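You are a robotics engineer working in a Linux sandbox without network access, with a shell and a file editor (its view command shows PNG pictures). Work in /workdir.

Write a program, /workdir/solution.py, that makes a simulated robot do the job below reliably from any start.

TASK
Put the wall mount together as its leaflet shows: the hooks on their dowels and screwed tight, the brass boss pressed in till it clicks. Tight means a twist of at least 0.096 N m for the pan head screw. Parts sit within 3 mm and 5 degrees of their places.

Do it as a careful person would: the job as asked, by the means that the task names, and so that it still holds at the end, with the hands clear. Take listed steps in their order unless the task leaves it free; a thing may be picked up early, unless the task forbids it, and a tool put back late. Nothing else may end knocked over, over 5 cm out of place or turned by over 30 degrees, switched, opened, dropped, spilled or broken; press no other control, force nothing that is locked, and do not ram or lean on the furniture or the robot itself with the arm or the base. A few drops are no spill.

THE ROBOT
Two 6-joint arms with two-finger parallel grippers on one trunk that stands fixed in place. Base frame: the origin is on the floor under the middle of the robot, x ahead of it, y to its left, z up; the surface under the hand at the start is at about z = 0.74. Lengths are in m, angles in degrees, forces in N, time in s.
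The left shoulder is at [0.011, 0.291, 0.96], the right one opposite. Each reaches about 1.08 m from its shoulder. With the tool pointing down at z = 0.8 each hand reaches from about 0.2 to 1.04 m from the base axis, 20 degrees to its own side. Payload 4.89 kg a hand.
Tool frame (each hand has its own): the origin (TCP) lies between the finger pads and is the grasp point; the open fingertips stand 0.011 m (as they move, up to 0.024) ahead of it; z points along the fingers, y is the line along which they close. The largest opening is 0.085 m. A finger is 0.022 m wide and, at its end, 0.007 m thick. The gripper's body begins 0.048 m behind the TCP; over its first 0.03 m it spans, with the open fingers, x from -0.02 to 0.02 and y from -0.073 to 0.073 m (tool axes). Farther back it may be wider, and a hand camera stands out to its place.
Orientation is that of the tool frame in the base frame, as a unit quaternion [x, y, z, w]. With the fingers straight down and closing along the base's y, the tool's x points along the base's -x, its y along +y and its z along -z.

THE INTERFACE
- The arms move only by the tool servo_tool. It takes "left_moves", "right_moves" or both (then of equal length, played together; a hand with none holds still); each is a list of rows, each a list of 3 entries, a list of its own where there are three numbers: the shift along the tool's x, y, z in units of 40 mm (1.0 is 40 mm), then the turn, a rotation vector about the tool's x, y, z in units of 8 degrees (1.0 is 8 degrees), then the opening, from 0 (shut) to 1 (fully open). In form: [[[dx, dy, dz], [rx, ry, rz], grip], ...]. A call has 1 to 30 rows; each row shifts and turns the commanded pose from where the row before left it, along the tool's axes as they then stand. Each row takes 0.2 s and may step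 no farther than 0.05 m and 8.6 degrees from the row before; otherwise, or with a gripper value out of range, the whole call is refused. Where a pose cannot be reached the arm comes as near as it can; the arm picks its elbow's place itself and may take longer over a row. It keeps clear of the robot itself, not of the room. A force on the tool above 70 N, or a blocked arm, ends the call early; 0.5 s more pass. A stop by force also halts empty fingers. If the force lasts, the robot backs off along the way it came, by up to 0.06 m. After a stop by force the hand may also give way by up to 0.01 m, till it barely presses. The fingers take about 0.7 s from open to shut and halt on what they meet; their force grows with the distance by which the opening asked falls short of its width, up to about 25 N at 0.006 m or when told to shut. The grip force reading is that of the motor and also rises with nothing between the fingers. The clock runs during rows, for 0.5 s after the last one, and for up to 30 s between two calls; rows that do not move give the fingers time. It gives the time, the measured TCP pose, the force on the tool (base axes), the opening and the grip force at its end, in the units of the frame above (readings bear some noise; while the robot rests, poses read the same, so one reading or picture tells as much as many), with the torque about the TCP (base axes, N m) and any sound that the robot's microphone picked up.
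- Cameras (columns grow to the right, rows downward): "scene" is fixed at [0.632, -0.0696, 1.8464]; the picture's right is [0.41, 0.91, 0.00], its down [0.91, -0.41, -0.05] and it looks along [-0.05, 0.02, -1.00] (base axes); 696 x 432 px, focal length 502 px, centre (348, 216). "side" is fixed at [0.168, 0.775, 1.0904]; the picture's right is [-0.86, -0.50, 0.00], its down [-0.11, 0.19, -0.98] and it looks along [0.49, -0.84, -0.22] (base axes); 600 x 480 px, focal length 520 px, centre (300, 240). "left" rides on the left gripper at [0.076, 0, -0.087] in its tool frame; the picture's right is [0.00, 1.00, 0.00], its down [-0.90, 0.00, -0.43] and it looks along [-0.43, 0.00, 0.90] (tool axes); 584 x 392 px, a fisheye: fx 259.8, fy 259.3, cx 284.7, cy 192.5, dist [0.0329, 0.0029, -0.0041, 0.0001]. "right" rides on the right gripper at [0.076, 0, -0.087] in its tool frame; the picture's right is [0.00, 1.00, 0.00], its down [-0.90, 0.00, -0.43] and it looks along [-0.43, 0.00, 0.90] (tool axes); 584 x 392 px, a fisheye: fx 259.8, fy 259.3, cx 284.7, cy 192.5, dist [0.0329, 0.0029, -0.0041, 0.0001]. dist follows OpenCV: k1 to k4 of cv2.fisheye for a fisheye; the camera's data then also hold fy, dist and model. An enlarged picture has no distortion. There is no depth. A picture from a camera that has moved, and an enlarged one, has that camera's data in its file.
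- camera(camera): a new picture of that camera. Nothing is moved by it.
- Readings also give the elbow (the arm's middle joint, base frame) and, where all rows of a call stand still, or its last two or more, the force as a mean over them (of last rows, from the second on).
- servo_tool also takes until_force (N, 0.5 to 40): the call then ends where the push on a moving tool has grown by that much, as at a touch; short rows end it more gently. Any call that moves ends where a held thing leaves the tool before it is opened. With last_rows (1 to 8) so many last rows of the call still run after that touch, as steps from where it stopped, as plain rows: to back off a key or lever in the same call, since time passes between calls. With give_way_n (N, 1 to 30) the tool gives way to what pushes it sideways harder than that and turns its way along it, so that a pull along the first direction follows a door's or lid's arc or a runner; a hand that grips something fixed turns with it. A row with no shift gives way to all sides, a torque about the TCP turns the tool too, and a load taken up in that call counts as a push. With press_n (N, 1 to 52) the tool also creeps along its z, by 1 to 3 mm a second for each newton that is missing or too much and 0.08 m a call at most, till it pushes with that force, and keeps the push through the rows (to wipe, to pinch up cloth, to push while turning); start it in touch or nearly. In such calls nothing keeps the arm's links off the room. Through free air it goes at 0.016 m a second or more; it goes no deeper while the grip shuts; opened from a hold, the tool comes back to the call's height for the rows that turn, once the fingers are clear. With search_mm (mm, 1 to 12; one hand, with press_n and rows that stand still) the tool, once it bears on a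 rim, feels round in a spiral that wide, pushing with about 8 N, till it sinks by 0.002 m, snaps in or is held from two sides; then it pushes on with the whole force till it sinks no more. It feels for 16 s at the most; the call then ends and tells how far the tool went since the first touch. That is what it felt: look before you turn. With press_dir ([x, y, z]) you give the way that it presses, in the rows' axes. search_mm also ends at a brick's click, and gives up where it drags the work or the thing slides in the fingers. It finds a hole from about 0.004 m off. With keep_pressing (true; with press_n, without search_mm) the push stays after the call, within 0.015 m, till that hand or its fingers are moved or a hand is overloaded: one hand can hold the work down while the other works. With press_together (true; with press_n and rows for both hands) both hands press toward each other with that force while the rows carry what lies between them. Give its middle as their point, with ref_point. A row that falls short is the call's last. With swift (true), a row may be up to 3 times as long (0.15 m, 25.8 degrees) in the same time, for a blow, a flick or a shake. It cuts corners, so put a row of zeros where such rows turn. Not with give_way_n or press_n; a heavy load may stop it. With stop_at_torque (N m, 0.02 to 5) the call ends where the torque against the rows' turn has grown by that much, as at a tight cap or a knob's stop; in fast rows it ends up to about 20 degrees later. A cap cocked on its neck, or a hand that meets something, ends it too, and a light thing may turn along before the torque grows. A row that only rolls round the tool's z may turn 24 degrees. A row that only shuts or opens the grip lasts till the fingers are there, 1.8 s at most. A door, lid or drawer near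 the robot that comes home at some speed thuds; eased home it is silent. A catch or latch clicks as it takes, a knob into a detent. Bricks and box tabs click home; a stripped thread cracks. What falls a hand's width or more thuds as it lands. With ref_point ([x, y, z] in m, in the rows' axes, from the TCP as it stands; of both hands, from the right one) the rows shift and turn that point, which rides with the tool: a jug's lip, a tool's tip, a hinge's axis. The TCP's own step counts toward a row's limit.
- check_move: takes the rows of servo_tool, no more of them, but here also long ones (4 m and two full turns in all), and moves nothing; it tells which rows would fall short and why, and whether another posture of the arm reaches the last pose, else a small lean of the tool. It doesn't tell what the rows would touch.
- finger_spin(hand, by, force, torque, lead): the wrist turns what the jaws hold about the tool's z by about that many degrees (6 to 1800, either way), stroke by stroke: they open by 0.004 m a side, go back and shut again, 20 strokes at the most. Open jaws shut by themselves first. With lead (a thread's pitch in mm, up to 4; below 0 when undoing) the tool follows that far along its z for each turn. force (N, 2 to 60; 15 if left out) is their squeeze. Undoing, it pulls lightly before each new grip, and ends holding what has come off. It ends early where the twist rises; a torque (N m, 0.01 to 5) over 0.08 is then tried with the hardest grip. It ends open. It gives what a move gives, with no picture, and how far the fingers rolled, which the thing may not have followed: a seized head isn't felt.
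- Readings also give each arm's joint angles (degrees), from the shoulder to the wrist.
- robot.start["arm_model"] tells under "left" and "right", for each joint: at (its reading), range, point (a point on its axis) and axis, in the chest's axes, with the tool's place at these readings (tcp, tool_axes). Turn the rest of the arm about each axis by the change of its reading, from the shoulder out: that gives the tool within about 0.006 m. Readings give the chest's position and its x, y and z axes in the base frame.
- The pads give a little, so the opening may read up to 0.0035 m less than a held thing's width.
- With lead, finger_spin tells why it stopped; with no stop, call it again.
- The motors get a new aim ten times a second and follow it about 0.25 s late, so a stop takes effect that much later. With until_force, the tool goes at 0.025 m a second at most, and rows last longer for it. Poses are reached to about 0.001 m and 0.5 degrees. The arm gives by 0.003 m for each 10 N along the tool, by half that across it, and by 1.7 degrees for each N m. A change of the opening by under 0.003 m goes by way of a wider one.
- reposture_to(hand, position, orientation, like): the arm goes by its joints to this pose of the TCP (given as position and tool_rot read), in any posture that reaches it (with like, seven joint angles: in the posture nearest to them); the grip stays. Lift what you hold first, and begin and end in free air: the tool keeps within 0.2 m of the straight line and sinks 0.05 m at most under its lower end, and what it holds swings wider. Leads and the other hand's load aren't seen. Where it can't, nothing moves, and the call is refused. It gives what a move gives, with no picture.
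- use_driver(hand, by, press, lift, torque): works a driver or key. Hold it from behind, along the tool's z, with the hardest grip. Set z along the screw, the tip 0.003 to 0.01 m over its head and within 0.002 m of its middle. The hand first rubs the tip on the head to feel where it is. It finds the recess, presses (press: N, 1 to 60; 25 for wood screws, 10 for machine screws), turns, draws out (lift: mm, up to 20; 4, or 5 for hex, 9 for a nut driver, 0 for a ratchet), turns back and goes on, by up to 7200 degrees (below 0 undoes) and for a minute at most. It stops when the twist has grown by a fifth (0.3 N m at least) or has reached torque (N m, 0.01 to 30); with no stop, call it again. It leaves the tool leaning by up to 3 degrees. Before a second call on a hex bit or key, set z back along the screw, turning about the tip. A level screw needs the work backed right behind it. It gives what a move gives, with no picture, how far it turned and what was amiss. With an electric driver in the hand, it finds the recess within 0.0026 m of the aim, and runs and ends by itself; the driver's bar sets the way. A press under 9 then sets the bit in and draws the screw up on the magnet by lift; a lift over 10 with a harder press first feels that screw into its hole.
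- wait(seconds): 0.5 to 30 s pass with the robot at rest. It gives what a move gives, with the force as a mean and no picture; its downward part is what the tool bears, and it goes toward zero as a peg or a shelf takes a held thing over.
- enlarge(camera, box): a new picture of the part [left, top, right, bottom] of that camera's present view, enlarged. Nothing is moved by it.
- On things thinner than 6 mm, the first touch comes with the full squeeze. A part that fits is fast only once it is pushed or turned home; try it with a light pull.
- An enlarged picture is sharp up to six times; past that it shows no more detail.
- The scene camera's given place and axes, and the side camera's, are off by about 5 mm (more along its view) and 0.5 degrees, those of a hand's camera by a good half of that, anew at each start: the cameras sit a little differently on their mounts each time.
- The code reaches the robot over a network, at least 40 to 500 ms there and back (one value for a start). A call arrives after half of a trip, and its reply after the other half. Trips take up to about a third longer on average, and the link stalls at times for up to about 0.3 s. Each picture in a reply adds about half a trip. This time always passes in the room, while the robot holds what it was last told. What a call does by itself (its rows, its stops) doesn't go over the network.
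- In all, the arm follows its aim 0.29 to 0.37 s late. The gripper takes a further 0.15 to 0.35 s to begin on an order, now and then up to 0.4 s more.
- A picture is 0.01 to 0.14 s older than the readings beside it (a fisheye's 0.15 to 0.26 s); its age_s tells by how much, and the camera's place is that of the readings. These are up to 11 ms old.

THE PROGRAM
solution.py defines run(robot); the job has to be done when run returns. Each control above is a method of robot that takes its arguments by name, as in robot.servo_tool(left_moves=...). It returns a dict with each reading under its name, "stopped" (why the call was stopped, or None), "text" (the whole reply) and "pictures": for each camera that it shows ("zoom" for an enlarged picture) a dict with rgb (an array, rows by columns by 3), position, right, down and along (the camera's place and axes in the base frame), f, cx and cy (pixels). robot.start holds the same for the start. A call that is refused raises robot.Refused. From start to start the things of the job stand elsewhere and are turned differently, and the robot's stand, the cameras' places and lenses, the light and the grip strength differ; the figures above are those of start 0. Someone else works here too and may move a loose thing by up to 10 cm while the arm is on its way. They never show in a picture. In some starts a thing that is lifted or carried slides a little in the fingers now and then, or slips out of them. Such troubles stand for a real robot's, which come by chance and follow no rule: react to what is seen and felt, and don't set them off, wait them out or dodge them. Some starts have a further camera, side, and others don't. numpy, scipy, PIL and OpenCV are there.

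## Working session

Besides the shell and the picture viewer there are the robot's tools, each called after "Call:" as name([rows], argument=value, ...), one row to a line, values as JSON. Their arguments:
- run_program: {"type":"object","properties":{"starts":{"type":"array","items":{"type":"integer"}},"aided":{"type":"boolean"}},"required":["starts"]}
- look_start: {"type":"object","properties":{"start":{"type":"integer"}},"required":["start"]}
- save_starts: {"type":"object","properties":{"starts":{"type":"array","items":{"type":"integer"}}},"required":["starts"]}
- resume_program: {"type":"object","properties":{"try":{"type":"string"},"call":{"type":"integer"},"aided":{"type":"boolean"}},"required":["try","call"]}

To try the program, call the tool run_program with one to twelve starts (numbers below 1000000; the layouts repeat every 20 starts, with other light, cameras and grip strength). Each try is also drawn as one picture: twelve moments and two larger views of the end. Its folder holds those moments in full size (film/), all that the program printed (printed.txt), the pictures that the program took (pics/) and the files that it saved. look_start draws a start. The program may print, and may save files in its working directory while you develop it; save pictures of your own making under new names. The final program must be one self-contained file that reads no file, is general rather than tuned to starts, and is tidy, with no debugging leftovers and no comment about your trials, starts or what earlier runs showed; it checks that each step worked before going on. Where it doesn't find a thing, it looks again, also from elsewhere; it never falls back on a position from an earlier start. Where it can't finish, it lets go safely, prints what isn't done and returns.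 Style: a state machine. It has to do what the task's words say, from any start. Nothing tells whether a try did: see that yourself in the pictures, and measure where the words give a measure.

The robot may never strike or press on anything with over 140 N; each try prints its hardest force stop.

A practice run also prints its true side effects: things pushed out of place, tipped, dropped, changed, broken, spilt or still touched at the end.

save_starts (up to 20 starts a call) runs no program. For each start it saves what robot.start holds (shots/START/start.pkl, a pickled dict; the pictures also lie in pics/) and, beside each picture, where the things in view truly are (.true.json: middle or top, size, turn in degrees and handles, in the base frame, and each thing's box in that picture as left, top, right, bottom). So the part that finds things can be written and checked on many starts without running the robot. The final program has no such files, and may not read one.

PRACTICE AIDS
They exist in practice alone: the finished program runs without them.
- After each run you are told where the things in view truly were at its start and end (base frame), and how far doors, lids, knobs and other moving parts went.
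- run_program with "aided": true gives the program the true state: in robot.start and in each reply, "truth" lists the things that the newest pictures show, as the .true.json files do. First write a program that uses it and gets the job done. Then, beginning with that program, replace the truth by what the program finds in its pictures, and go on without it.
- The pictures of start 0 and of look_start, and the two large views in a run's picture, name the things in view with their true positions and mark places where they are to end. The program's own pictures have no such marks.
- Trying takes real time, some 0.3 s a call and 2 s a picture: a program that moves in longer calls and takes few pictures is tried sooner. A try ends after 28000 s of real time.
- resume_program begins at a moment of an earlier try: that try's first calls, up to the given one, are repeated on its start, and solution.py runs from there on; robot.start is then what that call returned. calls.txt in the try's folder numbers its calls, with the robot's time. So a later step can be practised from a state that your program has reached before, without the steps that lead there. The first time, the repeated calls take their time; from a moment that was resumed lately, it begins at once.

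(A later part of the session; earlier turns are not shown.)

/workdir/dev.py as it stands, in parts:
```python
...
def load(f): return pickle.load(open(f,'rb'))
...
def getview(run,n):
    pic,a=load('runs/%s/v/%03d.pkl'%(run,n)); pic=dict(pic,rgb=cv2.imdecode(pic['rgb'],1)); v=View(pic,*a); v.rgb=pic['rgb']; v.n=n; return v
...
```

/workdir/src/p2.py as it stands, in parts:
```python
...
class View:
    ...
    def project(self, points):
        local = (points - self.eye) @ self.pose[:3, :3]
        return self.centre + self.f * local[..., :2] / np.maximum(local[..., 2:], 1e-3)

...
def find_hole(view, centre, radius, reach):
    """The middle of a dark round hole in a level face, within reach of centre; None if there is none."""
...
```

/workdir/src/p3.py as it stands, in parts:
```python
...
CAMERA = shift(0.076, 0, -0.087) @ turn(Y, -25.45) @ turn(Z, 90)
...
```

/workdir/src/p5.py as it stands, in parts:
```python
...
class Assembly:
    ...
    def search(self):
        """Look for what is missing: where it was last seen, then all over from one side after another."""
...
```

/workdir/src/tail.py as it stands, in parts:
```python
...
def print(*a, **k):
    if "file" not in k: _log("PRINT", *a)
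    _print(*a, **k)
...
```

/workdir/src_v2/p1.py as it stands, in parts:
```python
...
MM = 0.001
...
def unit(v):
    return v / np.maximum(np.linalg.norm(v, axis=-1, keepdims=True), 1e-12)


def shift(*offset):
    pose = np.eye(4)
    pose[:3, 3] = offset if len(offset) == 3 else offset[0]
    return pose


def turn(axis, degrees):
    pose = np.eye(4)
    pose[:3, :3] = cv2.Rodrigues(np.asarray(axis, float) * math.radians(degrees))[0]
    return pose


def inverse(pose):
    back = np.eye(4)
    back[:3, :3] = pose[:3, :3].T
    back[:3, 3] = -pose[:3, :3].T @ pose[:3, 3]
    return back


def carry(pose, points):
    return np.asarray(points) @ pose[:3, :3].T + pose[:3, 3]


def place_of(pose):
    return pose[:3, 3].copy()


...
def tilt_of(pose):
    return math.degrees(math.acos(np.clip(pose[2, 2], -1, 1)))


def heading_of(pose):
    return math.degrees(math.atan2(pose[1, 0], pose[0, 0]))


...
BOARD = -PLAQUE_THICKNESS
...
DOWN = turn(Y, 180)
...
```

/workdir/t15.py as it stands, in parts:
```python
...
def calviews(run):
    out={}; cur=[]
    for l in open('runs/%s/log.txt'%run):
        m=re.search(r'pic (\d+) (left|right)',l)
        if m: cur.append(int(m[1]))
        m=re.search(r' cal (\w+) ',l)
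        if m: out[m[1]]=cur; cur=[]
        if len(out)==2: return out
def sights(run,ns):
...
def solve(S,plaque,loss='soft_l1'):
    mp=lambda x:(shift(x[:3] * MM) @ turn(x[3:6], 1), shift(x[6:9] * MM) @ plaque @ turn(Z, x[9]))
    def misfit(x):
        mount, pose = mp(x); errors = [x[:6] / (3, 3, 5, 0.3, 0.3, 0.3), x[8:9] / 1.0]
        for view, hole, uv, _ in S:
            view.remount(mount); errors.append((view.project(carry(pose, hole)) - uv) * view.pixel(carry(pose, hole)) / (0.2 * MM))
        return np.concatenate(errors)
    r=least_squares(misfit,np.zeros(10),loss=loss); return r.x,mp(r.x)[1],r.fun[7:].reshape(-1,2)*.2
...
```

```bash
cd /workdir && for d in runs/016* runs/015* runs/014*; do echo $d; grep -h " cal " $d/log.txt; done; python3 t15.py 016_start26
```

```text
runs/016_start22
  19.9 cal right [-2.52  2.4  -1.48] [ 0.05 -0.14 -0.03] [762.48 -48.94 771.39] 0.03530015522984211
  41.7 cal left [ 1.29 -2.15 -5.1 ] [ 0.06 -0.08 -0.08] [762.78 -49.81 770.37] 0.10596591317836118
runs/016_start23
  17.0 cal right [ 2.07 -2.14 -2.25] [-0.07 -0.07  0.07] [662.31  50.75 769.84] 0.040985129607388655
  35.2 cal left [ 2.14 -0.71 -0.56] [ 0.31  0.26 -0.13] [662.56  49.43 770.02] -0.11722742262971293
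runs/016_start24
  13.7 cal right [ 0.85  0.9  -3.48] [-0.17  0.01 -0.23] [463.27 -49.3  771.2 ] -0.08428165441505195
  31.0 cal left [ 0.45 -0.19  1.  ] [-0.08 -0.01  0.25] [462.55 -49.92 768.87] -0.1265072901263156
runs/016_start25
  16.8 cal right [-0.88  0.59  4.22] [ 0.04  0.12 -0.03] [713.3  -99.11 770.47] 0.36803581564457066
  34.9 cal left [1.92 3.5  4.16] [-0.06  0.25  0.06] [713.31 -99.96 771.25] 0.2085104339831212
runs/016_start26
  13.4 cal right [-3.83  1.06 -4.95] [ 0.02  0.26 -0.29] [ 764.19 -150.46  770.7 ] 0.09535394737048748
  29.6 cal left [ 2.15  1.38 -1.25] [ 0.4  -0.93  0.65] [ 763.04 -150.68  771.4 ] -1.1514078347750412
runs/016_start27
  16.4 cal right [-0.61 -1.24  4.27] [-0.15 -0.05  0.42] [ 714.09 -100.18  770.39] 0.0614043842568099
  36.5 cal left [ 0.76 -0.61 -2.09] [ 0.17 -0.17  0.31] [ 713.17 -100.25  770.59] -0.06604737396709084
runs/016_start28
  14.1 cal right [-1.93 -0.32  1.24] [ 0.28  0.44 -0.03] [764.17 -49.8  771.25] 0.09696637071490281
  31.6 cal left [-1.8  -0.06 -0.3 ] [ 0.04 -0.12  0.14] [763.08 -49.85 771.15] 0.023904507448053808
runs/016_start29
  14.4 cal right [ 1.6   1.53 -3.77] [ 0.01  0.16 -0.31] [ 763.94 -100.44  771.  ] 0.09312034593742302
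  32.0 cal left [-1.2   3.44  5.1 ] [-0.18 -0.14  0.09] [763.56 -99.87 769.43] 0.08118275669753708
runs/016_start31
  15.0 cal right [ 0.26  2.06 -1.81] [ 0.03 -0.23  0.44] [764.44 -99.7  771.61] -0.3362989141033615
  33.3 cal left [ 2.98 -0.21  1.7 ] [ 0.01 -0.02 -0.09] [763.01 -99.39 770.04] -0.13407217822151415
runs/016_start32
  16.8 cal right [-0.69 -0.69  0.68] [-0.04  0.21 -0.01] [662.68 -50.37 769.97] 0.18742358477650314
  37.5 cal left [-1.07 -3.57 -1.11] [ 0.18  0.11 -0.1 ] [663.4  -50.53 769.3 ] 0.19196150644823504
runs/015_start11
  16.3 cal right [ 0.32  1.39 -1.06] [ 0.2  -0.02  0.09] [763.67 -99.81 770.55] -0.12879019164811345
  36.0 cal left [ 0.34 -1.09  2.3 ] [-0.1  -0.43  0.2 ] [762.77 -99.89 769.83] -0.3196239135389146
runs/015_start14
  15.1 cal right [-2.06 -0.3   3.7 ] [ 0.19 -0.08  0.17] [564.12  49.29 770.9 ] -0.14590453878588475
  33.7 cal left [-0.67 -0.51 -4.23] [ 0.19  0.26 -0.04] [563.47  50.21 770.51] 0.2773180265186297
runs/015_start4
  14.7 cal right [ 1.16  0.84 -4.58] [0.21 0.25 0.09] [462.99 -49.74 769.86] -0.055481419448687945
  32.2 cal left [-1.08  1.17  2.07] [0.07 0.35 0.02] [462.85 -50.3  769.61] 0.2665145152968505
runs/015_start5
  16.7 cal right [ 2.34 -1.87 -1.11] [ 0.14 -0.19  0.24] [714.41 -99.27 770.95] -0.21336672866163411
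  36.5 cal left [ 1.58 -1.36 -5.43] [ 0.28 -0.21 -0.11] [713.06 -99.36 770.54] -0.16515137173870303
runs/015_start7
  16.7 cal right [-1.86  0.09 -4.45] [ 0.14 -0.07  0.2 ] [ 712.49 -100.15  770.37] -0.028094153942311118
  37.0 cal left [-1.1   4.41  8.14] [0.1  0.08 0.04] [ 713.3  -100.24  770.07] -0.010676805196249183
runs/014_start18
  13.3 cal right [ 1.51  0.34 -5.3 ] [ 0.06 -0.18  0.1 ] [763.09   0.45 770.07] -0.2868688558792075
  30.2 cal left [4.25 3.01 1.12] [ 0.42  0.14 -0.13] [763.12  -0.34 769.76] 0.17225523707736232
runs/014_start19
  14.6 cal right [-0.42  2.5  -0.18] [ 0.04  0.05 -0.13] [712.68  -0.74 771.26] 0.0831362210875216
  32.1 cal left [2.85 1.37 1.78] [0.16 0.16 0.05] [713.45  -0.31 770.17] 0.2084189249499796
runs/014_start2
  14.5 cal right [ 0.57 -1.25  0.23] [ 0.29  0.12 -0.12] [761.94 -50.31 770.57] 0.001555101782382269
  32.3 cal left [-0.61 -1.28  6.21] [0.   0.04 0.25] [763.04 -50.76 770.08] -0.032067686052211164
runs/014_start3
  14.8 cal right [-0.64 -1.24  2.39] [ 0.07  0.1  -0.07] [662.18  49.72 770.12] -0.03899552426243897
  33.5 cal left [ 1.9  -0.19 -0.83] [-0.24 -0.21 -0.22] [663.28  49.74 770.23] -0.12978910106800604
right [-3.82  1.05 -4.95  0.02  0.26 -0.29] [ 764.19 -150.46  770.69] 0.09443039580398192
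   2 [-12.2   0. ] [-0.11  0.06] [0.06 0.19]
   2 [ 4.8 72. ] [-0.17 -0.23] [0.12 0.13]
   2 [  4.8 -72. ] [-0.13 -0.07] [-0.05  0.2 ]
   2 [-40.2  72. ] [-0.07  0.42] [0.13 0.08]
   2 [-40.2 -72. ] [-0.08  0.26] [-0.01  0.09]
   3 [-12.2   0. ] [0.19 0.01] [-0.06  0.03]
   3 [ 4.8 72. ] [ 0.05 -0.55] [-0.03  0.03]
   3 [  4.8 -72. ] [0.11 0.5 ] [-0.06 -0.07]
   3 [-40.2  72. ] [ 0.4  -0.46] [-0.01  0.05]
   3 [-40.2 -72. ] [0.42 0.44] [-0.07 -0.02]
   4 [-12.2   0. ] [-0.01 -0.02] [0.11 0.04]
   4 [ 4.8 72. ] [ 0.09 -0.01] [0.12 0.01]
   4 [  4.8 -72. ] [-0.17  0.07] [ 0.16 -0.13]
   4 [-40.2  72. ] [ 0.13 -0.05] [0.13 0.07]
   4 [-40.2 -72. ] [ 0.02 -0.33] [ 0.11 -0.09]
   5 [-12.2   0. ] [ 0.14 -0.03] [-0.15 -0.11]
   5 [ 4.8 72. ] [-0.02 -0.14] [-0.06 -0.14]
   5 [  4.8 -72. ] [-0.06  0.28] [-0.17 -0.09]
   5 [-40.2  72. ] [ 0.39 -0.06] [-0.09 -0.15]
   5 [-40.2 -72. ] [0.46 0.02] [-0.21 -0.11]
left [ 2.15  1.31 -1.19  0.4  -0.92  0.65] [ 763.04 -150.68  771.32] -1.1481332328690899
   6 [-12.2   0. ] [0.05 0.15] [-0.13 -0.33]
   6 [ 4.8 72. ] [-0.09 -0.2 ] [-0.05 -0.33]
   6 [  4.8 -72. ] [-0.02  0.43] [-0.27 -0.45]
   6 [-40.2  72. ] [ 0.2  -0.27] [ 0.06 -0.25]
   6 [-40.2 -72. ] [0.2 0.2] [-0.2  -0.34]
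   7 [-12.2   0. ] [ 0.17 -0.02] [0.05 0.26]
   7 [ 4.8 72. ] [-0.05 -0.16] [0.17 0.16]
   7 [  4.8 -72. ] [-0.04  0.2 ] [-0.11  0.55]
   7 [-40.2  72. ] [ 0.37 -0.05] [ 0.12 -0.01]
   7 [-40.2 -72. ] [0.4  0.03] [-0.15  0.36]
   8 [-12.2   0. ] [0.24 0.09] [-0.06 -0.06]
   8 [ 4.8 72. ] [ 0.1  -0.54] [-0.29  0.02]
   8 [  4.8 -72. ] [0.09 0.46] [ 0.07 -0.24]
   8 [-40.2  72. ] [ 0.54 -0.44] [-0.2   0.17]
   8 [-40.2 -72. ] [0.49 0.36] [ 0.21 -0.24]
   9 [-12.2   0. ] [0.1  0.26] [0.08 0.11]
   9 [ 4.8 72. ] [-0.15 -0.5 ] [ 0.05 -0.02]
   9 [  4.8 -72. ] [-0.09  0.61] [0.19 0.17]
   9 [-40.2  72. ] [ 0.38 -0.39] [0.13 0.09]
   9 [-40.2 -72. ] [0.34 0.88] [0.2  0.23]
```

```bash
cd /workdir && cat src/p1.py; ls runs/016_start26; cat tr.py
```

```text
"""Put the wall mount together: two dowels, two hooks, two screws, the boss.

The parts are found by fitting their known shapes to the edges in the hand
cameras' pictures. A state machine takes them through the leaflet's steps and
checks each step by feel and by sight. Lengths are in metres, angles in degrees.
"""
import enum
import itertools
import math
from dataclasses import dataclass, replace

import cv2
import numpy as np
from scipy.ndimage import maximum_filter1d
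from scipy.optimize import least_squares
from scipy.spatial.transform import Rotation

MM = 0.001
X, Y, Z = np.eye(3)


class Mishap(Exception):
    """Something did not go as planned; the step in hand has to be taken up again."""


# ---------------------------------------------------------------- poses

def unit(v):
    return v / np.maximum(np.linalg.norm(v, axis=-1, keepdims=True), 1e-12)


def shift(*offset):
    pose = np.eye(4)
    pose[:3, 3] = offset if len(offset) == 3 else offset[0]
    return pose


def turn(axis, degrees):
    pose = np.eye(4)
    pose[:3, :3] = cv2.Rodrigues(np.asarray(axis, float) * math.radians(degrees))[0]
    return pose


def inverse(pose):
    back = np.eye(4)
    back[:3, :3] = pose[:3, :3].T
    back[:3, 3] = -pose[:3, :3].T @ pose[:3, 3]
    return back


def carry(pose, points):
    return np.asarray(points) @ pose[:3, :3].T + pose[:3, 3]


def place_of(pose):
    return pose[:3, 3].copy()


def placed(pose, point):
    """The same orientation at another place."""
    moved = pose.copy()
    moved[:3, 3] = point
    return moved


def turn_vector(pose):
    return np.degrees(Rotation.from_matrix(pose[:3, :3]).as_rotvec())


def swing(a, b):
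    """The smallest turn that takes direction a to direction b."""
    axis = np.cross(a, b)
    return turn(unit(axis), math.degrees(math.atan2(np.linalg.norm(axis), a @ b)))


def tilt_of(pose):
    return math.degrees(math.acos(np.clip(pose[2, 2], -1, 1)))


def heading_of(pose):
    return math.degrees(math.atan2(pose[1, 0], pose[0, 0]))


def wrapped(degrees):
    return (degrees + 180) % 360 - 180


def apart(a, b):
    """Level distance between two points."""
    return math.hypot(a[0] - b[0], a[1] - b[1])


def lattice(low, high, step):
    axes = [np.arange(a, b + step / 2, step) for a, b in zip(low, high)]
    return np.stack(np.meshgrid(*axes), -1).reshape(-1, len(axes))


def box_span(start, way, low, high):
    """How far along each ray it enters and leaves a box."""
    way = np.where(np.abs(way) < 1e-9, 1e-9, way)
    a, b = (low - start) / way, (high - start) / way
    return np.minimum(a, b).max(-1), np.maximum(a, b).min(-1)


# ---------------------------------------------------------------- shapes

class Shape:
    """A solid made of stacked closed rings, with the edges a camera can see of it."""

    def __init__(self, rings, axis, inside, circles=(), step=1.2 * MM, crease=0.5):
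        self.inside = inside
        corners = rings.reshape(-1, 3)
        self.low, self.high = corners.min(0), corners.max(0)
        self.middle = (self.low + self.high) / 2
        self.radius = np.linalg.norm(corners - self.middle, axis=1).max()
        following = np.roll(rings, -1, axis=1)
        sides = unit(np.cross(following[:-1] - rings[1:], following[1:] - rings[:-1]))
        cap = np.broadcast_to(axis, (1,) + rings.shape[1:])
        faces = np.concatenate([-cap, sides, cap])
        pairs = [(rings, following, faces[:-1], faces[1:]),
                 (rings[:-1], rings[1:], np.roll(sides, 1, axis=1), sides)]
        a, b, n1, n2 = (np.concatenate([p[k].reshape(-1, 3) for p in pairs]) for k in range(4))
        bend = np.degrees(np.arccos(np.clip((n1 * n2).sum(1), -1, 1)))
        sharp = np.where(bend > 32, crease * np.minimum(bend, 90) / 90, 0.0)
        for centre, radius, weight in circles:
            rim = centre + radius * ring_of(32)
            up = np.tile(Z, (32, 1))
            a, b = np.vstack([a, rim]), np.vstack([b, np.roll(rim, -1, axis=0)])
            n1, n2 = np.vstack([n1, up]), np.vstack([n2, up])
            sharp = np.append(sharp, np.full(32, weight))
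        length = np.linalg.norm(b - a, axis=1)
        count = np.ceil(length / step).astype(int)
        edge = np.repeat(np.arange(len(a)), count)
        part = (np.arange(len(edge)) - (np.cumsum(count) - count)[edge] + 0.5) / count[edge]
        self.points = a[edge] + (b - a)[edge] * part[:, None]
        self.tangents, self.length = unit(b - a)[edge], (length / np.maximum(count, 1))[edge]
        self.n1, self.n2, self.sharp = n1[edge], n2[edge], sharp[edge]
        filling = lattice(self.low, self.high, 3.5 * step)
        filling = filling[inside(filling) & ~inside(filling + 3.5 * step * Z)]
        filling[:, 2] = np.minimum(filling[:, 2] + 3.5 * step, self.high[2])
        cells = np.unique(np.round(self.points / (3.5 * step)), axis=0, return_index=True)[1]
        self.cloud = np.vstack([self.points[cells], filling])

    def edges(self, eye):
        """Outline and creases that face the eye: points, tangents, weights."""
        sight = unit(eye - self.points)
        f1, f2 = (self.n1 * sight).sum(1), (self.n2 * sight).sum(1)
        weight = np.where(f1 * f2 < 0, 1.0, np.where(f1 > 0, self.sharp, 0.0))
        weight = weight * self.length * np.sqrt(np.maximum(1 - (self.tangents * sight).sum(1) ** 2, 0))
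        keep = weight > 0
        return self.points[keep], self.tangents[keep], weight[keep]

    def hides(self, points, eye):
        """Which points this solid hides from the eye."""
        way = unit(eye - points)
        near, far = box_span(points, way, self.low, self.high)
        near = np.maximum(near, 0.7 * MM)
        hit = np.flatnonzero(far > near)
        along = near[hit, None] + (far - near)[hit, None] * np.linspace(0, 1, 28)
        covered = np.zeros(len(points), bool)
        covered[hit] = self.inside(points[hit, None] + way[hit, None] * along[..., None]).any(1)
        return covered


def hidden(points, eye, things):
    """Which points the (shape, pose) pairs hide from the eye."""
    covered = np.zeros(len(points), bool)
    for shape, pose in things:
        back = inverse(pose)
        covered |= shape.hides(carry(back, points), carry(back, eye))
    return covered


def ring_of(count):
    angle = np.linspace(0, 2 * np.pi, count, endpoint=False)
    return np.stack([np.cos(angle), np.sin(angle), 0 * angle], 1)


def lathe(profile, circles=(), **options):
    """A round solid from (radius, height) pairs in mm; circles are (height, radius, weight)."""
    radius, height = np.array(profile, float).T * MM
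    rings = radius[:, None, None] * ring_of(40) + height[:, None, None] * Z

    def inside(p):
        limit = np.interp(p[..., 2], height, radius, left=0, right=0)
        return (np.hypot(p[..., 0], p[..., 1]) < limit - 0.3 * MM) & (p[..., 2] < height[-1] - 0.1 * MM)

    return Shape(rings, Z, inside, [(h * MM * Z, r * MM, w) for h, r, w in circles], **options)


def prism(outline, layers, axes, circles=(), **options):
    """An outline (mm, anticlockwise in the first two axes) drawn through (level, inset) layers."""
    outline = np.array(outline, float)
    along = unit(np.roll(outline, -1, axis=0) - outline)
    inward = np.stack([-along[:, 1], along[:, 0]], 1)
    before = np.roll(inward, 1, axis=0)
    mitre = (inward + before) / (1 + (inward * before).sum(1))[:, None]
    axes = np.array(axes)
    rings = np.array([np.c_[outline + inset * mitre, np.full(len(outline), level)] for level, inset in layers])
    corner = outline.min(0) - 2
    size = np.ceil((outline.max(0) + 2 - corner) * 4).astype(int)
    mask = cv2.fillPoly(np.zeros(size[::-1], np.uint8), [np.round((outline - corner) * 4).astype(np.int32)], 1)
    depth = cv2.distanceTransform(mask, cv2.DIST_L2, 5) / 4
    levels, insets = np.array(layers, float).T

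    def inside(p):
        q = p @ axes.T / MM
        cell = np.clip(((q[..., :2] - corner) * 4 + 0.5).astype(int), 0, size - 1)
        within = (q[..., 2] > levels[0] + 0.1) & (q[..., 2] < levels[-1] - 0.1)
        return within & (depth[cell[..., 1], cell[..., 0]] > np.interp(q[..., 2], levels, insets) + 0.5)

    return Shape(rings @ axes * MM, axes[2], inside, circles, **options)


def block(side, height, bore):
    half = side / 2
    square = [(-half, -half), (half, -half), (half, half), (-half, half)]
    return prism(square, [(0, 0), (height, 0)], (X, Y, Z), [(height * MM * Z, bore * MM, 4.0)], crease=0.3)


# Each part's origin is the middle of the end that goes into its hole; z is up.
DOWEL = lathe([(3.2, 0), (4, 0.8), (4, 29.2), (3.2, 30)], step=0.8 * MM, crease=1.2)
SCREW = lathe([(1.9, 0), (2.45, 0.6), (2.45, 24), (4.45, 24.05), (4.45, 27), (3.65, 28)],
              [(28, 2.85, 0.5)], step=0.8 * MM, crease=0.8)
BOSS = lathe([(5.2, 0), (5.9, 0.7), (5.9, 8), (16.6, 8.05), (18, 9), (18, 16.1), (16.5, 17.6), (12, 17.65),
              (7, 18.9), (0.5, 19.6)], [(17.7, 14, 0.5)], crease=1.0)
DRIVER = lathe([(0.4, 0), (2.75, 6), (2.75, 75.6), (7, 75.7), (12.1, 80.4), (12.1, 85.8), (8.7, 94.6),
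                (13.8, 105.4), (13.8, 158.4), (8, 170)], step=1.6 * MM)

# The hook's origin is its dowel hole; its x runs from the foot to the nose.
HOOK_BORE = np.array([-45, 0, 11]) * MM
HOOK = prism([(26, 0), (26, 14.5), (24.5, 18), (21, 20.8), (15.5, 23.3), (10.5, 26), (7, 30), (5.2, 35.5),
              (4.8, 41), (6, 47), (8.5, 52.5), (12.5, 57.3), (17.5, 60.5), (21.7, 62.8), (22.5, 65),
              (21.5, 67.5), (18.5, 70.3), (14.5, 71.7), (-2.5, 71.7), (-7.5, 70.3), (-11.5, 67.5),
              (-14.2, 63.5), (-15.5, 58), (-15.2, 52), (-14.5, 45), (-14, 39), (-14.5, 34.5), (-16.5, 29.5),
              (-20, 24.5), (-24.5, 19.5), (-29, 14.3), (-35, 11), (-55, 11), (-57, 9), (-57, 0)],
             [(-9.5, 0.7), (-8.8, 0), (8.8, 0), (9.5, 0.7)], (X, Z, -Y), [(HOOK_BORE, 2.75 * MM, 3.0)], crease=0.8)

# The plaque's origin is the middle of its top face; its x runs from the screw holes to the dowel holes.
PLAQUE_THICKNESS = 18.7 * MM
BOSS_HOLE = np.array([-12.2, 0, 0]) * MM
DOWEL_HOLES = [np.array([4.8, y, 0]) * MM for y in (72, -72)]
PILOT_HOLES = [hole + HOOK_BORE[0] * X for hole in DOWEL_HOLES]
PLAQUE_HOLES = ([(BOSS_HOLE, 6.27 * MM)] + [(hole, 4.17 * MM) for hole in DOWEL_HOLES]
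                + [(hole, 2.3 * MM) for hole in PILOT_HOLES])
PLAQUE = prism([(67, -121), (67, 121), (65, 125), (5, 185), (0, 187), (-5, 185), (-65, 125), (-67, 121),
                (-67, -121), (-65, -125), (-5, -185), (0, -187), (5, -185), (65, -125)],
               [(-18.7, 0), (-4, 0), (-2.5, 0.3), (-1.2, 1.2), (-0.3, 2.5), (0, 4)], (X, Y, Z),
               [(hole, radius, 6.0) for hole, radius in PLAQUE_HOLES], step=2 * MM)

# The project board and what is fixed to it, in the plaque's frame.
BOARD = -PLAQUE_THICKNESS
TABLE = BOARD - 12 * MM
BOARD_SPAN = np.array([(-185, -430), (335, 430)]) * MM
PEG = lathe([(7.5, 0), (7.5, 12)])
STAND = block(42, 50, 3.7)
STAND_SPOT = np.array([65 * MM, -330 * MM, BOARD])
FIXTURES = ([(PEG, np.array([sx * x * MM, sy * y * MM, BOARD]))
             for x, y in ((77, 104), (36, 166)) for sx in (1, -1) for sy in (1, -1)]
            + [(block(25, 10, 4.6), np.array([-85 * MM, y * MM, BOARD])) for y in (260, 320)]
            + [(block(22, 12, 3.1), np.array([-85 * MM, y * MM, BOARD])) for y in (-255, -315)]
            + [(block(29, 8, 6.7), np.array([0, -260 * MM, BOARD])), (STAND, STAND_SPOT)])
LEAFLET = np.array([(140 * MM + 193 * MM * s, y * MM, BOARD + 265 * MM * s)
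                    for s in np.linspace(0, 1, 28) for y in np.linspace(-210, 210, 36)])


# ---------------------------------------------------------------- the hand

FULL_OPENING = 0.085
DOWN = turn(Y, 180)


def fingertip(opening):
    """How far the fingertips stand ahead of the grasp point."""
    return 24.2 * MM - 57 * MM + math.sqrt((57 * MM) ** 2 - (opening / 2 - 5.2 * MM) ** 2)


def hand_boxes(opening):
    """The hand as boxes (low and high corner) in the tool frame; the two pads come first."""
    tip, half = fingertip(opening) / MM, opening / 2 / MM
    boxes = []
    for x, inner, outer, back, front in ((11, half, half + 6.5, tip - 38, tip),
                                         (11, half, half + 13, tip - 42, tip - 6),
                                         (19, half, min(half + 45, 75), tip - 62, tip - 40)):
        boxes += [((-x, inner, back), (x, outer, front)), ((-x, -outer, back), (x, -inner, front))]
    wide = 63 + 0.28 * half
    boxes += [((-20, -wide, -100), (20, wide, min(tip - 62, -44))),
              ((-38, -27, -290), (38, 27, -96)), ((-27, -38, -290), (27, 38, -96)),
              ((38, -16, -128), (102, 16, -80)), ((-52, -15, -124), (-28, 15, -80))]
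    return np.array(boxes) * MM
calls.txt
film
film.png
fits.pkl
log.txt
pics
printed.txt
solution.py
v
import json,glob,pickle,numpy as np
def truth(s):
    D={}
    for f in glob.glob(f'shots/{s}/pics/*.true.json'):
        for t in json.load(open(f))['things']:
            D[(t['name'],tuple(t['centre']))]=t
    return [D[k] for k in sorted(D)]
if __name__=='__main__':
  for s in range(20):
    T=truth(s); d=pickle.load(open(f'shots/{s}/start.pkl','rb'))
    g=lambda n:[t for t in T if n in t['name']]
    P=g('plaque')[0]; c=np.array(P['centre'])
    rel=lambda n:' '.join('(%d,%d%s%s)'%(round((t['centre'][0]-c[0])*1000),round((t['centre'][1]-c[1])*1000),(';%d'%t['yaw'] if n=='hook' else ''),('' if abs(t['foot_top_z'][0]-.752)<.001 else ' z%.3f'%t['foot_top_z'][0])) for t in g(n))
    print(s,'P',c[:2],P['yaw'],P['size'][0],'dow',rel('dowel'),'hook',rel('hook'),'scr',rel('head screw'),'boss',rel('boss'),'drv',rel('driver'),'L',np.round(d['left_position'],2),'R',np.round(d['right_position'],2),len(d['pictures']))
```

```bash
cd /workdir && awk '/cal right/{f=1} f{print} /cal left/{exit}' runs/016_start26/log.txt | cut -c1-220; grep -n "def viewpoint" -A14 src/p3.py; grep -n "^class Arm" -A75 src/p3.py
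```

```text
  13.4 cal right [-3.83  1.06 -4.95] [ 0.02  0.26 -0.29] [ 764.19 -150.46  770.7 ] 0.09535394737048748
  17.0     #10 servo_ r n11  at [-344.  -329.3  308.5] F[0.5 0.1 0.5] T[-0.01  0.01  0.01] w85.2 
  17.0         err [-0.1  0.6 -0.7] [ 0.11 -0.34  0.23]
  20.1     #11 servo_ l n12  at [-39.1  73.4 136.7] F[-1.   0.   0.7] T[-0.05  0.03  0.02] w85.4 
  20.1         err [-0.28  0.21  0.35] [-0.13  0.03 -0.  ]
  20.1     pic 6 left f712
  20.1       fit sight_plaque PLAQUE [6] 0.73 seen 0.80 at [ 0.93 -0.33  1.38] d [0.73 0.13 1.68] dr [-0.23 -0.69  0.01]
  20.1       fit sight_plaque PLAQUE [6] 0.74 seen 0.80 at [ 0.93 -0.34  1.36] d [-1.76  2.62  1.67] dr [-0.24 -0.69  0.01]
  23.7     #13 servo_ l n11  at [-90.7  -0.1 123.8] F[-0.4  0.3 -0.4] T[-0.01  0.01  0.01] w85.4 
  23.7         err [-0.4   0.26  0.96] [-0.25  0.16  0.06]
  23.7     pic 7 left f689
  23.7       fit sight_plaque PLAQUE [7] 0.75 seen 0.74 at [ 0.05  1.18 -0.28] d [-0.88  1.53  0.02] dr [ 0.2  -0.6  -0.22]
  23.7       fit sight_plaque PLAQUE [7] 0.75 seen 0.74 at [ 0.05  1.18 -0.28] d [-0.88 -0.97  0.02] dr [ 0.2  -0.6  -0.22]
  26.2     #15 servo_ l n6  at [-29.1  12.8 178.7] F[-0.4 -0.1 -0.4] T[-0.03  0.03 -0.02] w85.4 
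  26.2         err [-0.89  0.35  0.74] [ 0.15  0.09 -0.04]
  26.2     pic 8 left f704
  26.2       fit sight_plaque PLAQUE [8] 0.68 seen 0.76 at [-0.17  0.53  2.29] d [-0.23 -0.65  2.6 ] dr [ 0.27 -0.71  0.17]
  26.2       fit sight_plaque PLAQUE [8] 0.68 seen 0.76 at [-0.17  0.53  2.29] d [-0.23  1.84  2.59] dr [ 0.27 -0.71  0.17]
  29.6     #17 servo_ l n10  at [ -9.   23.4 146.2] F[1.4 0.1 0. ] T[-0.03  0.01 -0.01] w85.4 
  29.6         err [-0.52  0.81  0.49] [-0.15  0.01 -0.16]
  29.6     pic 9 left f623
  29.6       fit sight_plaque PLAQUE [9] 0.65 seen 0.80 at [-0.04 -0.83  1.45] d [ 0.14 -1.36  1.75] dr [-0.07  0.19 -0.19]
  29.6       fit sight_plaque PLAQUE [9] 0.65 seen 0.80 at [-0.04 -0.83  1.45] d [0.14 1.14 1.75] dr [-0.07  0.18 -0.19]
  29.6 cal left [ 2.15  1.38 -1.25] [ 0.4  -0.93  0.65] [ 763.04 -150.68  771.4 ] -1.1514078347750412
120:def viewpoint(point, heading, slope, distance):
121-    """The tool pose whose camera sees the point along the heading, slope degrees from straight down."""
122-    tool = pointing(heading, 0.55 * slope)
123-    return placed(tool, point - distance * pointing(heading, slope)[:3, 2] - carry(tool, place_of(CAMERA)))
124-
125-
126-def raised(pose, height):
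127-    return shift(height * Z) @ pose
128-
129-
130-def box_gaps(points, boxes):
131-    """The distance from the nearest point to each box."""
132-    outside = np.maximum(np.maximum(boxes[:, 0] - points[:, None], points[:, None] - boxes[:, 1]), 0)
133-    return np.sqrt((outside ** 2).sum(-1).min(0, initial=1.0))
134-
140:class Arm:
141-    """One arm: its readings, the pose it was last sent to, what it holds, and what it can reach."""
142-
143-    def __init__(self, name, start):
144-        self.name, self.side = name, 1 if name == "left" else -1
145-        self.base = np.add(start["chest position"], start["arm_model"][name]["point"][0])
146-        self.lens = start["pictures"][name]
147-        self.mount = np.eye(4)
148-        self.read(start)
149-        self.aim, self.opening = self.pose, FULL_OPENING
150-        self.grasp = None
151-        self.rest = placed(DOWN, self.base + (0.36, self.side * 0.06, 0.12))
152-
153-    def read(self, reply):
154-        self.pose = shift(reply[self.name + "_position"])
155-        self.pose[:3, :3] = Rotation.from_quat(reply[self.name + "_tool_rot"]).as_matrix()
156-        self.width, self.force, self.torque = (reply[f"{self.name}_{key}"] for key in ("grip_width", "wrist_force", "ft_torque"))
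157-
158-    def holds(self):
159-        return abs(self.width - self.grasp.width + MM) < 3.5 * MM
160-
161-    def posture(self, tool):
162-        """Points along the links, the turn of the hand about the upright, and whether the arm gets there."""
163-        wrist = place_of(tool) - WRIST_TO_TOOL * tool[:3, 2]
164-        x, y, _ = wrist - self.base
165-        heading = math.atan2(y, x) + self.side * math.asin(WRIST_SIDE / max(math.hypot(x, y), WRIST_SIDE))
166-        left = np.array([-math.sin(heading), math.cos(heading), 0])
167-        link = unit(np.cross(tool[:3, 2], left))
168-        knee = wrist - WRIST_LINK * link + self.side * WRIST_SIDE * left
169-        span = np.linalg.norm(knee - self.base)
170-        out = (knee - self.base) / span
171-        along = min((span ** 2 + UPPER_ARM ** 2 - FOREARM ** 2) / (2 * span), UPPER_ARM)
172-        elbow = self.base + along * out + math.sqrt(UPPER_ARM ** 2 - along ** 2) * np.cross(out, left)
173-        roll = math.degrees(math.atan2(-link @ tool[:3, 1], -link @ tool[:3, 0]))
174-        spin = heading_of(swing(tool[:3, 2], -Z) @ tool @ DOWN)
175-        spin += 360 * round((math.degrees(heading) + roll - spin) / 360)
176-        links = np.array([wrist, wrist - WRIST_LINK * link, *np.linspace(knee, elbow, 5)])
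177-        reached = (0.2 < span < UPPER_ARM + FOREARM - 0.015 and out @ np.cross(left, Z) > 0.25
178-                   and abs(roll) < 168 and abs(tool[:3, 2] @ left) < 0.88)
179-        return links, spin, reached
180-
181-    def reaches(self, tool):
182-        return self.posture(tool)[2]
183-
184-    def body(self, tool):
185-        """The middles of balls that cover the hand and the links."""
186-        hand = carry(tool, [(0, 0, -0.035), (0, 0, -0.1), (0, 0, -0.17), (0.05, 0, -0.1)])
187-        return np.vstack([hand, self.posture(tool)[0]])
188-
189-    def between(self, start, goal, step, twist):
190-        """Poses after start up to goal, in a straight line and turning the way that the wrist can."""
191-        a, b = (np.r_[place_of(pose), turn_vector(swing(-Z, pose[:3, 2]))[:2], self.posture(pose)[1]]
192-                for pose in (start, goal))
193-        count = math.ceil(max(np.linalg.norm((b - a)[:3]) / step, np.linalg.norm((b - a)[3:]) / twist, 1))
194-        return [shift(p[:3]) @ turn((p[3], p[4], 0), 1) @ turn(Z, p[5]) @ DOWN for p in np.linspace(a, b, count + 1)[1:]]
195-
196-
197-class Room:
198-    """How much room a hand has among the things of the workplace."""
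199-
200-    def __init__(self, workplace, but=None):
201-        self.floor, self.cloud = workplace.floor, workplace.cloud(but)
202-        self.board_level = workplace.board[2, 3] + BOARD
203-        self.tall = self.cloud[self.cloud[:, 2] > workplace.board[2, 3] + 0.06]
204-
205-    def gaps(self, arm, tool, opening, loaded=False):
206-        """The least distance to a thing, and the least height over the floor."""
207-        boxes = hand_boxes(opening)
208-        bodies = [(tool, boxes)]
209-        if loaded and arm.grasp:
210-            shape = arm.grasp.part.kind.shape
211-            bodies.append((tool @ arm.grasp.held, np.array([(shape.low, shape.high)])))
212-        gap = height = 0.03
213-        for pose, boxes in bodies:
214-            local = carry(inverse(pose), self.cloud)
215-            near = ((local > boxes[:, 0].min(0) - 0.03) & (local < boxes[:, 1].max(0) + 0.03)).all(1)
```

```bash
cd /workdir && cat > t16.py <<'E'
from t15 import *
for run in ['016_start26','016_start22','016_start31','014_start18','015_start14']:
    print(run)
    for arm,ns in calviews(run).items():
        S,P=sights(run,ns); x,p,res=solve(S,P)
        for n in ns:
            pic,a=load('runs/%s/v/%03d.pkl'%(run,n)); v=getview(run,n)
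            tool=a[1][arm=='right'][0]; cam=tool@CAMERA
            r=np.array([rr for s,rr in zip(S,res) if s[0].n==n])
            print('  ',arm,n,'moved since',(place_of(v.reported)-place_of(cam))*1e3,'age',pic.get('age_s'),'res',r.mean(0) if len(r) else None, 'slope %.0f'%tilt_of(v.reported@DOWN))
E
python3 t16.py; grep -n "^CAMERA" -B1 -A3 src/p3.py
```

```text
016_start26
   right 2 moved since [ 1.2  -0.07  0.07] age 0.209 res [0.05 0.14] slope 50
   right 3 moved since [0.71 0.26 0.17] age 0.184 res [-0.04  0.01] slope 34
   right 4 moved since [ 1.04  0.26 -0.24] age 0.191 res [ 0.12 -0.02] slope 45
   right 5 moved since [ 1.02  0.05 -0.33] age 0.205 res [-0.14 -0.12] slope 52
   left 6 moved since [-0.06  0.51 -0.28] age 0.228 res [-0.12 -0.34] slope 50
   left 7 moved since [-0.37  0.42 -0.74] age 0.241 res [0.02 0.26] slope 52
   left 8 moved since [-0.33  0.43 -0.21] age 0.229 res [-0.06 -0.07] slope 39
   left 9 moved since [-0.04  0.19 -0.48] age 0.247 res [0.13 0.12] slope 42
016_start22
   right 2 moved since [-0.82  0.55 -0.02] age 0.241 res [-0.   -0.13] slope 50
   right 3 moved since [-1.24  0.64  0.1 ] age 0.229 res [0.05 0.04] slope 34
   right 4 moved since [-0.92  0.89 -0.1 ] age 0.228 res [-0.09 -0.04] slope 45
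   right 5 moved since [-0.68  0.76 -0.07] age 0.249 res [0.04 0.12] slope 52
   left 6 moved since [-0.69  0.08  0.19] age 0.234 res [-0.    0.03] slope 50
   left 7 moved since [-0.54  0.24 -0.8 ] age 0.229 res [ 0.01 -0.  ] slope 34
   left 8 moved since [-0.5  -0.15 -0.64] age 0.223 res [-0.03 -0.01] slope 45
   left 9 moved since [-0.18  0.19 -0.47] age 0.221 res [ 0.02 -0.02] slope 52
016_start31
   right 2 moved since [ 1.26 -0.02 -0.19] age 0.235 res [ 0.02 -0.1 ] slope 50
   right 3 moved since [ 0.56 -0.44 -0.2 ] age 0.231 res [0.08 0.07] slope 34
   right 4 moved since [ 0.96  0.22 -0.24] age 0.231 res [-0.08 -0.05] slope 45
   right 5 moved since [0.73 0.15 0.26] age 0.257 res [-0.03  0.09] slope 52
   left 6 moved since [-0.19  0.23 -0.85] age 0.225 res [0.03 0.03] slope 50
   left 7 moved since [-0.44  0.41 -0.3 ] age 0.221 res [ 0.   -0.02] slope 34
   left 8 moved since [-0.31  0.21 -0.27] age 0.207 res [0.   0.02] slope 45
   left 9 moved since [ 0.13  0.51 -0.24] age 0.223 res [-0.03 -0.02] slope 52
014_start18
   right 2 moved since [-0.23  0.71 -0.1 ] age 0.189 res [-0.01 -0.1 ] slope 50
   right 3 moved since [-0.64  0.64  0.15] age 0.167 res [0.04 0.01] slope 34
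   right 4 moved since [-0.66  0.91 -0.12] age 0.183 res [-0.09 -0.04] slope 45
   right 5 moved since [-0.39  1.05 -0.06] age 0.196 res [0.06 0.17] slope 52
   left 6 moved since [-0.86 -0.1  -0.58] age 0.224 res [ 0.   -0.09] slope 50
   left 7 moved since [-0.49  0.33 -0.58] age 0.225 res [-0.05  0.01] slope 34
   left 8 moved since [-0.34 -0.26 -0.07] age 0.231 res [ 0.07 -0.04] slope 45
   left 9 moved since [-0.39 -0.01 -0.46] age 0.247 res [-0.01  0.16] slope 52
015_start14
   right 2 moved since [ 0.81 -0.74  0.06] age 0.253 res [ 0.01 -0.06] slope 50
   right 3 moved since [ 0.26 -0.93 -0.3 ] age 0.242 res [0.03 0.03] slope 34
   right 4 moved since [ 0.66 -0.42 -0.41] age 0.25 res [-0.05 -0.05] slope 45
   right 5 moved since [ 0.62 -0.48 -0.27] age 0.232 res [0.   0.09] slope 52
   left 6 moved since [-0.04  0.43 -0.58] age 0.223 res [0.05 0.  ] slope 50
   left 7 moved since [ 0.06  0.44 -0.45] age 0.225 res [-0.04 -0.03] slope 34
   left 8 moved since [-0.01  0.19 -0.78] age 0.216 res [0.03 0.1 ] slope 45
   left 9 moved since [ 0.01 -0.03 -0.26] age 0.231 res [-0.04 -0.06] slope 52
111-GIVE = 0.3 * MM     # along the tool, for each newton
112:CAMERA = shift(0.076, 0, -0.087) @ turn(Y, -25.45) @ turn(Z, 90)
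113-
114-
115-def pointing(heading, lean=0):
```

```bash
cd /workdir && cat > t17.py <<'E'
# cache sightings + aim pairs (pixel of marks)
from t15 import *
out={}
for d in sorted(glob.glob('runs/01[3456]_start*')):
    run=d[5:]
    try: cv=calviews(run)
    except Exception as e: continue
    if not cv: continue
    R={}
    for arm,ns in cv.items():
        S,P=sights(run,ns); R[arm]=([(s[0].n,s[0].reported,s[0].f,s[0].centre,s[1],s[2]) for s in S],P)
    origin=None; pairs=[]; step=''; cams={}; marks=[]
    for l in open(d+'/log.txt'):
        m=re.search(r' cal left .*\] \[.*\] \[(.*)\]',l)
        if m: origin=(np.array(m[1].split(),float)/1e3).round(3)
        m=re.search(r'== (\w+) (.*)',l)
        if m: step=m[2]; marks=[]
        m=re.search(r'pic (\d+) (left|right)',l)
        if m: cams[int(m[1])]=m[2]
        m=re.search(r'mark (\d+) \(array.*array\(\[(.*)\]\)\)',l)
        if m:
            marks.append((int(m[1]),origin+np.array(m[2].split(','),float)/1e3))
            if len(marks)==2:
                rad=4.17 if 'dowel' in step else 2.75 if 'put in' in step else 6.27 if 'boss' in step else 3.7 if 'back' in step else None
                if rad and sum(p[0]==step for p in pairs)<1:
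                    got=[]
                    for n,c in marks:
                        v=getview(run,n); h=find_hole(v,c,rad*MM,5*MM)
                        if h is not None: got.append((cams[n],v.reported,v.f,v.centre,v.project(h),h))
                    if len(got)==2: pairs.append((step,got))
    out[run]=(R,pairs); print(run,len(pairs),flush=True)
pickle.dump(out,open('calcache.pkl','wb'))
E
time python3 t17.py
```

```text
013_start1 4
013_start10 5
013_start16 5
013_start17 6
014_start18 2
014_start19 2
014_start2 4
014_start3 4
015_start11 5
015_start14 3
015_start4 5
015_start5 3
015_start7 4
016_start22 6
016_start23 6
016_start24 6
016_start25 6
016_start26 4
016_start27 5
016_start28 6
016_start29 6
016_start31 6
016_start32 6
real	0m38.317s
user	0m35.532s
sys	0m2.305s
```

```bash
cd /workdir && cat > t18.py <<'E'
from dev import *
D=load('calcache.pkl')
def proj(rep,mount,f,c,p):
    l=carry(inverse(rep@mount),p); return c+f*l[:2]/l[2], l[2]/f
def solve(R,arms,jit,sig=0.2,rot=0.3,tr=(3,3,5)):
    P=R[arms[0]][1]; views=sorted({s[0] for a in arms for s in R[a][0]})
    def un(x): return [shift(x[4+6*k:7+6*k]*MM)@turn(x[7+6*k:10+6*k],1) for k in range(len(arms))], shift(x[:3]*MM)@P@turn(Z,x[3])
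    n0=4+6*len(arms)
    def mis(x):
        ms,p=un(x); e=[x[2:3]]+[x[4+6*k:10+6*k]/(*tr,rot,rot,rot) for k in range(len(arms))]
        if jit: e.append(x[n0:]/jit)
        for a,m in zip(arms,ms):
            for n,rep,f,c,hole,uv in R[a][0]:
                q,px=proj(rep,m,f,c,carry(p,hole)); k=n0+2*views.index(n)
                e.append(((q-uv)*px/MM+(x[k:k+2] if jit else 0))/sig)
        return np.concatenate(e)
    x=least_squares(mis,np.zeros(n0+2*len(views)*bool(jit)),loss='soft_l1').x
    ms,p=un(x); return dict(zip(arms,ms)),p
def back(rep,mount,f,c,uv,z):
    cam=rep@mount; d=cam[:3,:3]@np.r_[(uv-c)/f,1]; e=place_of(cam); return e+d*(z-e[2])/d[2]
def ev(name,joint,**k):
    dis=[];hd=[];pe=[];worst={}
    for run,(R,pairs) in D.items():
        if joint: M,p=solve(R,['right','left'],**k); ps=[p]
        else:
            M={};ps=[]
            for a in ('right','left'):
                m,p=solve(R,[a],**k); M.update(m); ps.append(p)
        z=np.mean([p[2,3] for p in ps])
        hd+=[heading_of(p) for p in ps]; pe+=[((place_of(p)[:2]*1e3-(13,0)+25)%50-25) for p in ps]
        for step,got in pairs:
            q=[back(rep,M[a],f,c,uv,z+(0 if 'dowel' in step or 'boss' in step else .011 if 'put in' in step else .05+BOARD)) for a,rep,f,c,uv,h in got]
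            dis.append(np.linalg.norm(q[0]-q[1])*1e3); worst[run]=max(worst.get(run,0),dis[-1])
    print(name,'heading rms %.2f max %.2f'%(np.sqrt(np.mean(np.square(hd))),np.abs(hd).max()),'pos rms',np.sqrt(np.mean(np.square(pe),0)),'disagree med %.2f rms %.2f max %.2f'%(np.median(dis),np.sqrt(np.mean(np.square(dis))),max(dis)),'26: %.2f'%worst['016_start26'],flush=True)
ev('old',False,jit=0)
ev('jit.3',False,jit=.3)
ev('joint',True,jit=0)
ev('joint jit.15',True,jit=.15,sig=.12)
ev('joint jit.3',True,jit=.3)
ev('joint jit.3 s.12',True,jit=.3,sig=.12)
ev('joint rot.2',True,jit=0,rot=.2,tr=(2,2,4))
ev('joint sig.4',True,jit=0,sig=.4)
E
time python3 t18.py
```

```text
old heading rms 0.23 max 1.15 pos rms [0.66 0.5 ] disagree med 1.72 rms 2.30 max 7.48 26: 7.48
jit.3 heading rms 0.10 max 0.29 pos rms [0.64 0.46] disagree med 1.56 rms 2.12 max 5.81 26: 3.90
joint heading rms 0.15 max 0.29 pos rms [0.5  0.47] disagree med 1.20 rms 1.95 max 6.41 26: 6.41
joint jit.15 heading rms 0.11 max 0.20 pos rms [0.51 0.38] disagree med 1.22 rms 1.99 max 5.67 26: 3.72
joint jit.3 heading rms 0.10 max 0.22 pos rms [0.5  0.37] disagree med 1.20 rms 1.99 max 5.59 26: 4.25
joint jit.3 s.12 heading rms 0.09 max 0.17 pos rms [0.49 0.35] disagree med 1.26 rms 2.01 max 5.65 26: 3.43
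joint rot.2 heading rms 0.14 max 0.27 pos rms [0.5  0.46] disagree med 1.15 rms 1.97 max 6.37 26: 6.37
joint sig.4 heading rms 0.15 max 0.27 pos rms [0.5  0.44] disagree med 1.07 rms 1.96 max 5.94 26: 5.94
real	2m25.751s
user	2m25.334s
sys	0m0.157s
```

```bash
cd /workdir && sed -i '/^ev(/d' t18.py && cat > t19.py <<'E'
from t18 import *
for run,(R,pairs) in D.items():
    M,p=solve(R,['right','left'],jit=.3,sig=.12); z=p[2,3]
    s=run+' z%.1f '%(z*1e3)
    for step,got in pairs:
        zz=z+(0 if 'dowel' in step or 'boss' in step else .011 if 'put in' in step else .05+BOARD)
        q=[back(rep,M[a],f,c,uv,zz) for a,rep,f,c,uv,h in got]
        # ray miss
        (e1,d1),(e2,d2)=[(place_of(g[1]@M[g[0]]),unit(qq-place_of(g[1]@M[g[0]]))) for g,qq in zip(got,q)]
        n=unit(np.cross(d1,d2)); t=np.linalg.lstsq(np.c_[d1,-d2],e2-e1,rcond=None)[0]
        s+=' | %s %.1f miss %.1f dz %.1f'%(step.split()[-1][:5],np.linalg.norm(q[0]-q[1])*1e3,abs(n@(e2-e1))*1e3,((e1+t[0]*d1)[2]-zz)*1e3)
    print(s)
E
python3 t19.py
```

```text
013_start1 z770.4  | dowel 1.4 miss 0.3 dz -0.6 | screw 3.2 miss 0.2 dz 1.9 | screw 4.0 miss 0.2 dz 1.8 | back 0.5 miss 0.4 dz 0.3
013_start10 z770.2  | dowel 0.8 miss 0.7 dz 0.1 | dowel 1.5 miss 0.8 dz 0.3 | screw 2.8 miss 0.2 dz 1.7 | screw 2.7 miss 0.3 dz 1.4 | back 0.2 miss 0.1 dz -0.1
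013_start16 z771.1  | dowel 1.3 miss 0.2 dz 0.8 | dowel 0.4 miss 0.2 dz -0.1 | screw 1.9 miss 0.2 dz 1.1 | screw 2.8 miss 0.3 dz 1.4 | back 0.6 miss 0.5 dz -0.3
013_start17 z770.9  | dowel 0.8 miss 0.4 dz -0.5 | dowel 0.8 miss 0.4 dz -0.4 | screw 2.1 miss 0.4 dz 0.7 | screw 3.0 miss 0.5 dz 1.9 | back 0.5 miss 0.5 dz 0.0 | boss 0.7 miss 0.4 dz -0.7
014_start18 z770.0  | dowel 0.9 miss 0.6 dz -0.5 | dowel 1.1 miss 0.1 dz -0.6
014_start19 z770.2  | dowel 1.0 miss 0.9 dz 0.3 | dowel 0.9 miss 0.8 dz 0.1
014_start2 z771.1  | dowel 1.9 miss 0.7 dz 1.2 | dowel 1.5 miss 1.1 dz 0.7 | screw 1.3 miss 0.4 dz 0.6 | screw 2.0 miss 0.4 dz 0.7
014_start3 z770.5  | dowel 1.6 miss 0.8 dz 1.0 | dowel 0.9 miss 0.5 dz 0.5 | screw 1.3 miss 0.6 dz 0.6 | screw 1.8 miss 0.0 dz 0.8
015_start11 z770.7  | dowel 0.9 miss 0.3 dz 0.6 | dowel 0.3 miss 0.2 dz -0.1 | screw 3.3 miss 0.4 dz 2.1 | screw 3.8 miss 0.5 dz 1.9 | back 0.3 miss 0.2 dz 0.2
015_start14 z770.4  | dowel 1.8 miss 1.0 dz -0.6 | dowel 1.8 miss 0.7 dz -0.8 | screw 2.2 miss 0.3 dz 1.4
015_start4 z770.1  | dowel 0.4 miss 0.3 dz 0.0 | dowel 0.3 miss 0.1 dz -0.2 | screw 3.2 miss 0.9 dz 1.6 | screw 4.2 miss 0.7 dz 1.5 | boss 0.7 miss 0.5 dz 0.2
015_start5 z770.5  | dowel 1.5 miss 0.9 dz -0.9 | dowel 1.1 miss 0.8 dz -0.6 | screw 3.1 miss 0.0 dz 1.8
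015_start7 z770.6  | dowel 0.5 miss 0.3 dz 0.2 | dowel 0.6 miss 0.1 dz 0.2 | screw 2.0 miss 1.0 dz 0.8 | screw 2.4 miss 0.7 dz 0.8
016_start22 z770.9  | dowel 1.6 miss 0.5 dz 0.8 | dowel 2.7 miss 0.3 dz 1.2 | screw 1.7 miss 0.7 dz 0.8 | screw 1.3 miss 0.7 dz 0.3 | back 0.6 miss 0.2 dz -0.5 | boss 0.2 miss 0.0 dz 0.2
016_start23 z770.7  | dowel 1.2 miss 0.3 dz 0.6 | dowel 0.5 miss 0.1 dz 0.3 | screw 3.6 miss 1.1 dz 1.8 | screw 5.7 miss 0.8 dz 2.2 | back 1.8 miss 1.4 dz 0.4 | boss 0.4 miss 0.4 dz 0.1
016_start24 z770.9  | dowel 0.9 miss 0.5 dz 0.3 | dowel 1.2 miss 0.5 dz 0.2 | screw 3.4 miss 0.3 dz 1.9 | screw 3.9 miss 0.7 dz 1.9 | back 0.9 miss 0.8 dz 0.1 | boss 0.8 miss 0.8 dz 0.1
016_start25 z770.8  | dowel 0.1 miss 0.0 dz -0.1 | dowel 0.8 miss 0.5 dz -0.1 | screw 4.1 miss 0.5 dz 2.3 | screw 4.8 miss 0.5 dz 2.0 | back 1.1 miss 0.3 dz 0.7 | boss 0.5 miss 0.2 dz 0.6
016_start26 z771.1  | dowel 0.8 miss 0.1 dz 0.5 | dowel 1.2 miss 0.5 dz -0.6 | screw 3.1 miss 0.2 dz 1.8 | screw 3.4 miss 0.5 dz 1.7
016_start27 z770.5  | dowel 1.9 miss 0.7 dz -0.9 | dowel 2.6 miss 1.1 dz -0.7 | screw 2.8 miss 0.2 dz 1.7 | screw 3.4 miss 0.0 dz 1.5 | back 0.4 miss 0.1 dz 0.2
016_start28 z771.3  | dowel 0.3 miss 0.0 dz -0.2 | dowel 0.7 miss 0.1 dz -0.3 | screw 2.9 miss 0.6 dz 1.9 | screw 2.5 miss 0.8 dz 1.4 | back 0.5 miss 0.5 dz 0.0 | boss 1.2 miss 0.4 dz -1.2
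016_start29 z770.3  | dowel 0.7 miss 0.5 dz -0.2 | dowel 1.3 miss 0.9 dz -0.4 | screw 2.2 miss 0.3 dz 1.5 | screw 2.8 miss 0.1 dz 1.4 | back 0.5 miss 0.5 dz 0.2 | boss 0.4 miss 0.3 dz -0.1
016_start31 z770.3  | dowel 1.0 miss 0.8 dz 0.5 | dowel 0.7 miss 0.5 dz 0.5 | screw 2.9 miss 1.0 dz 1.9 | screw 3.0 miss 1.3 dz 1.6 | back 1.1 miss 0.8 dz -0.3 | boss 0.9 miss 0.5 dz -0.4
016_start32 z769.9  | dowel 0.4 miss 0.3 dz -0.2 | dowel 0.6 miss 0.0 dz -0.3 | screw 1.3 miss 0.2 dz 0.7 | screw 2.2 miss 0.5 dz 0.8 | back 1.1 miss 0.8 dz -0.7 | boss 0.6 miss 0.0 dz 0.5
```

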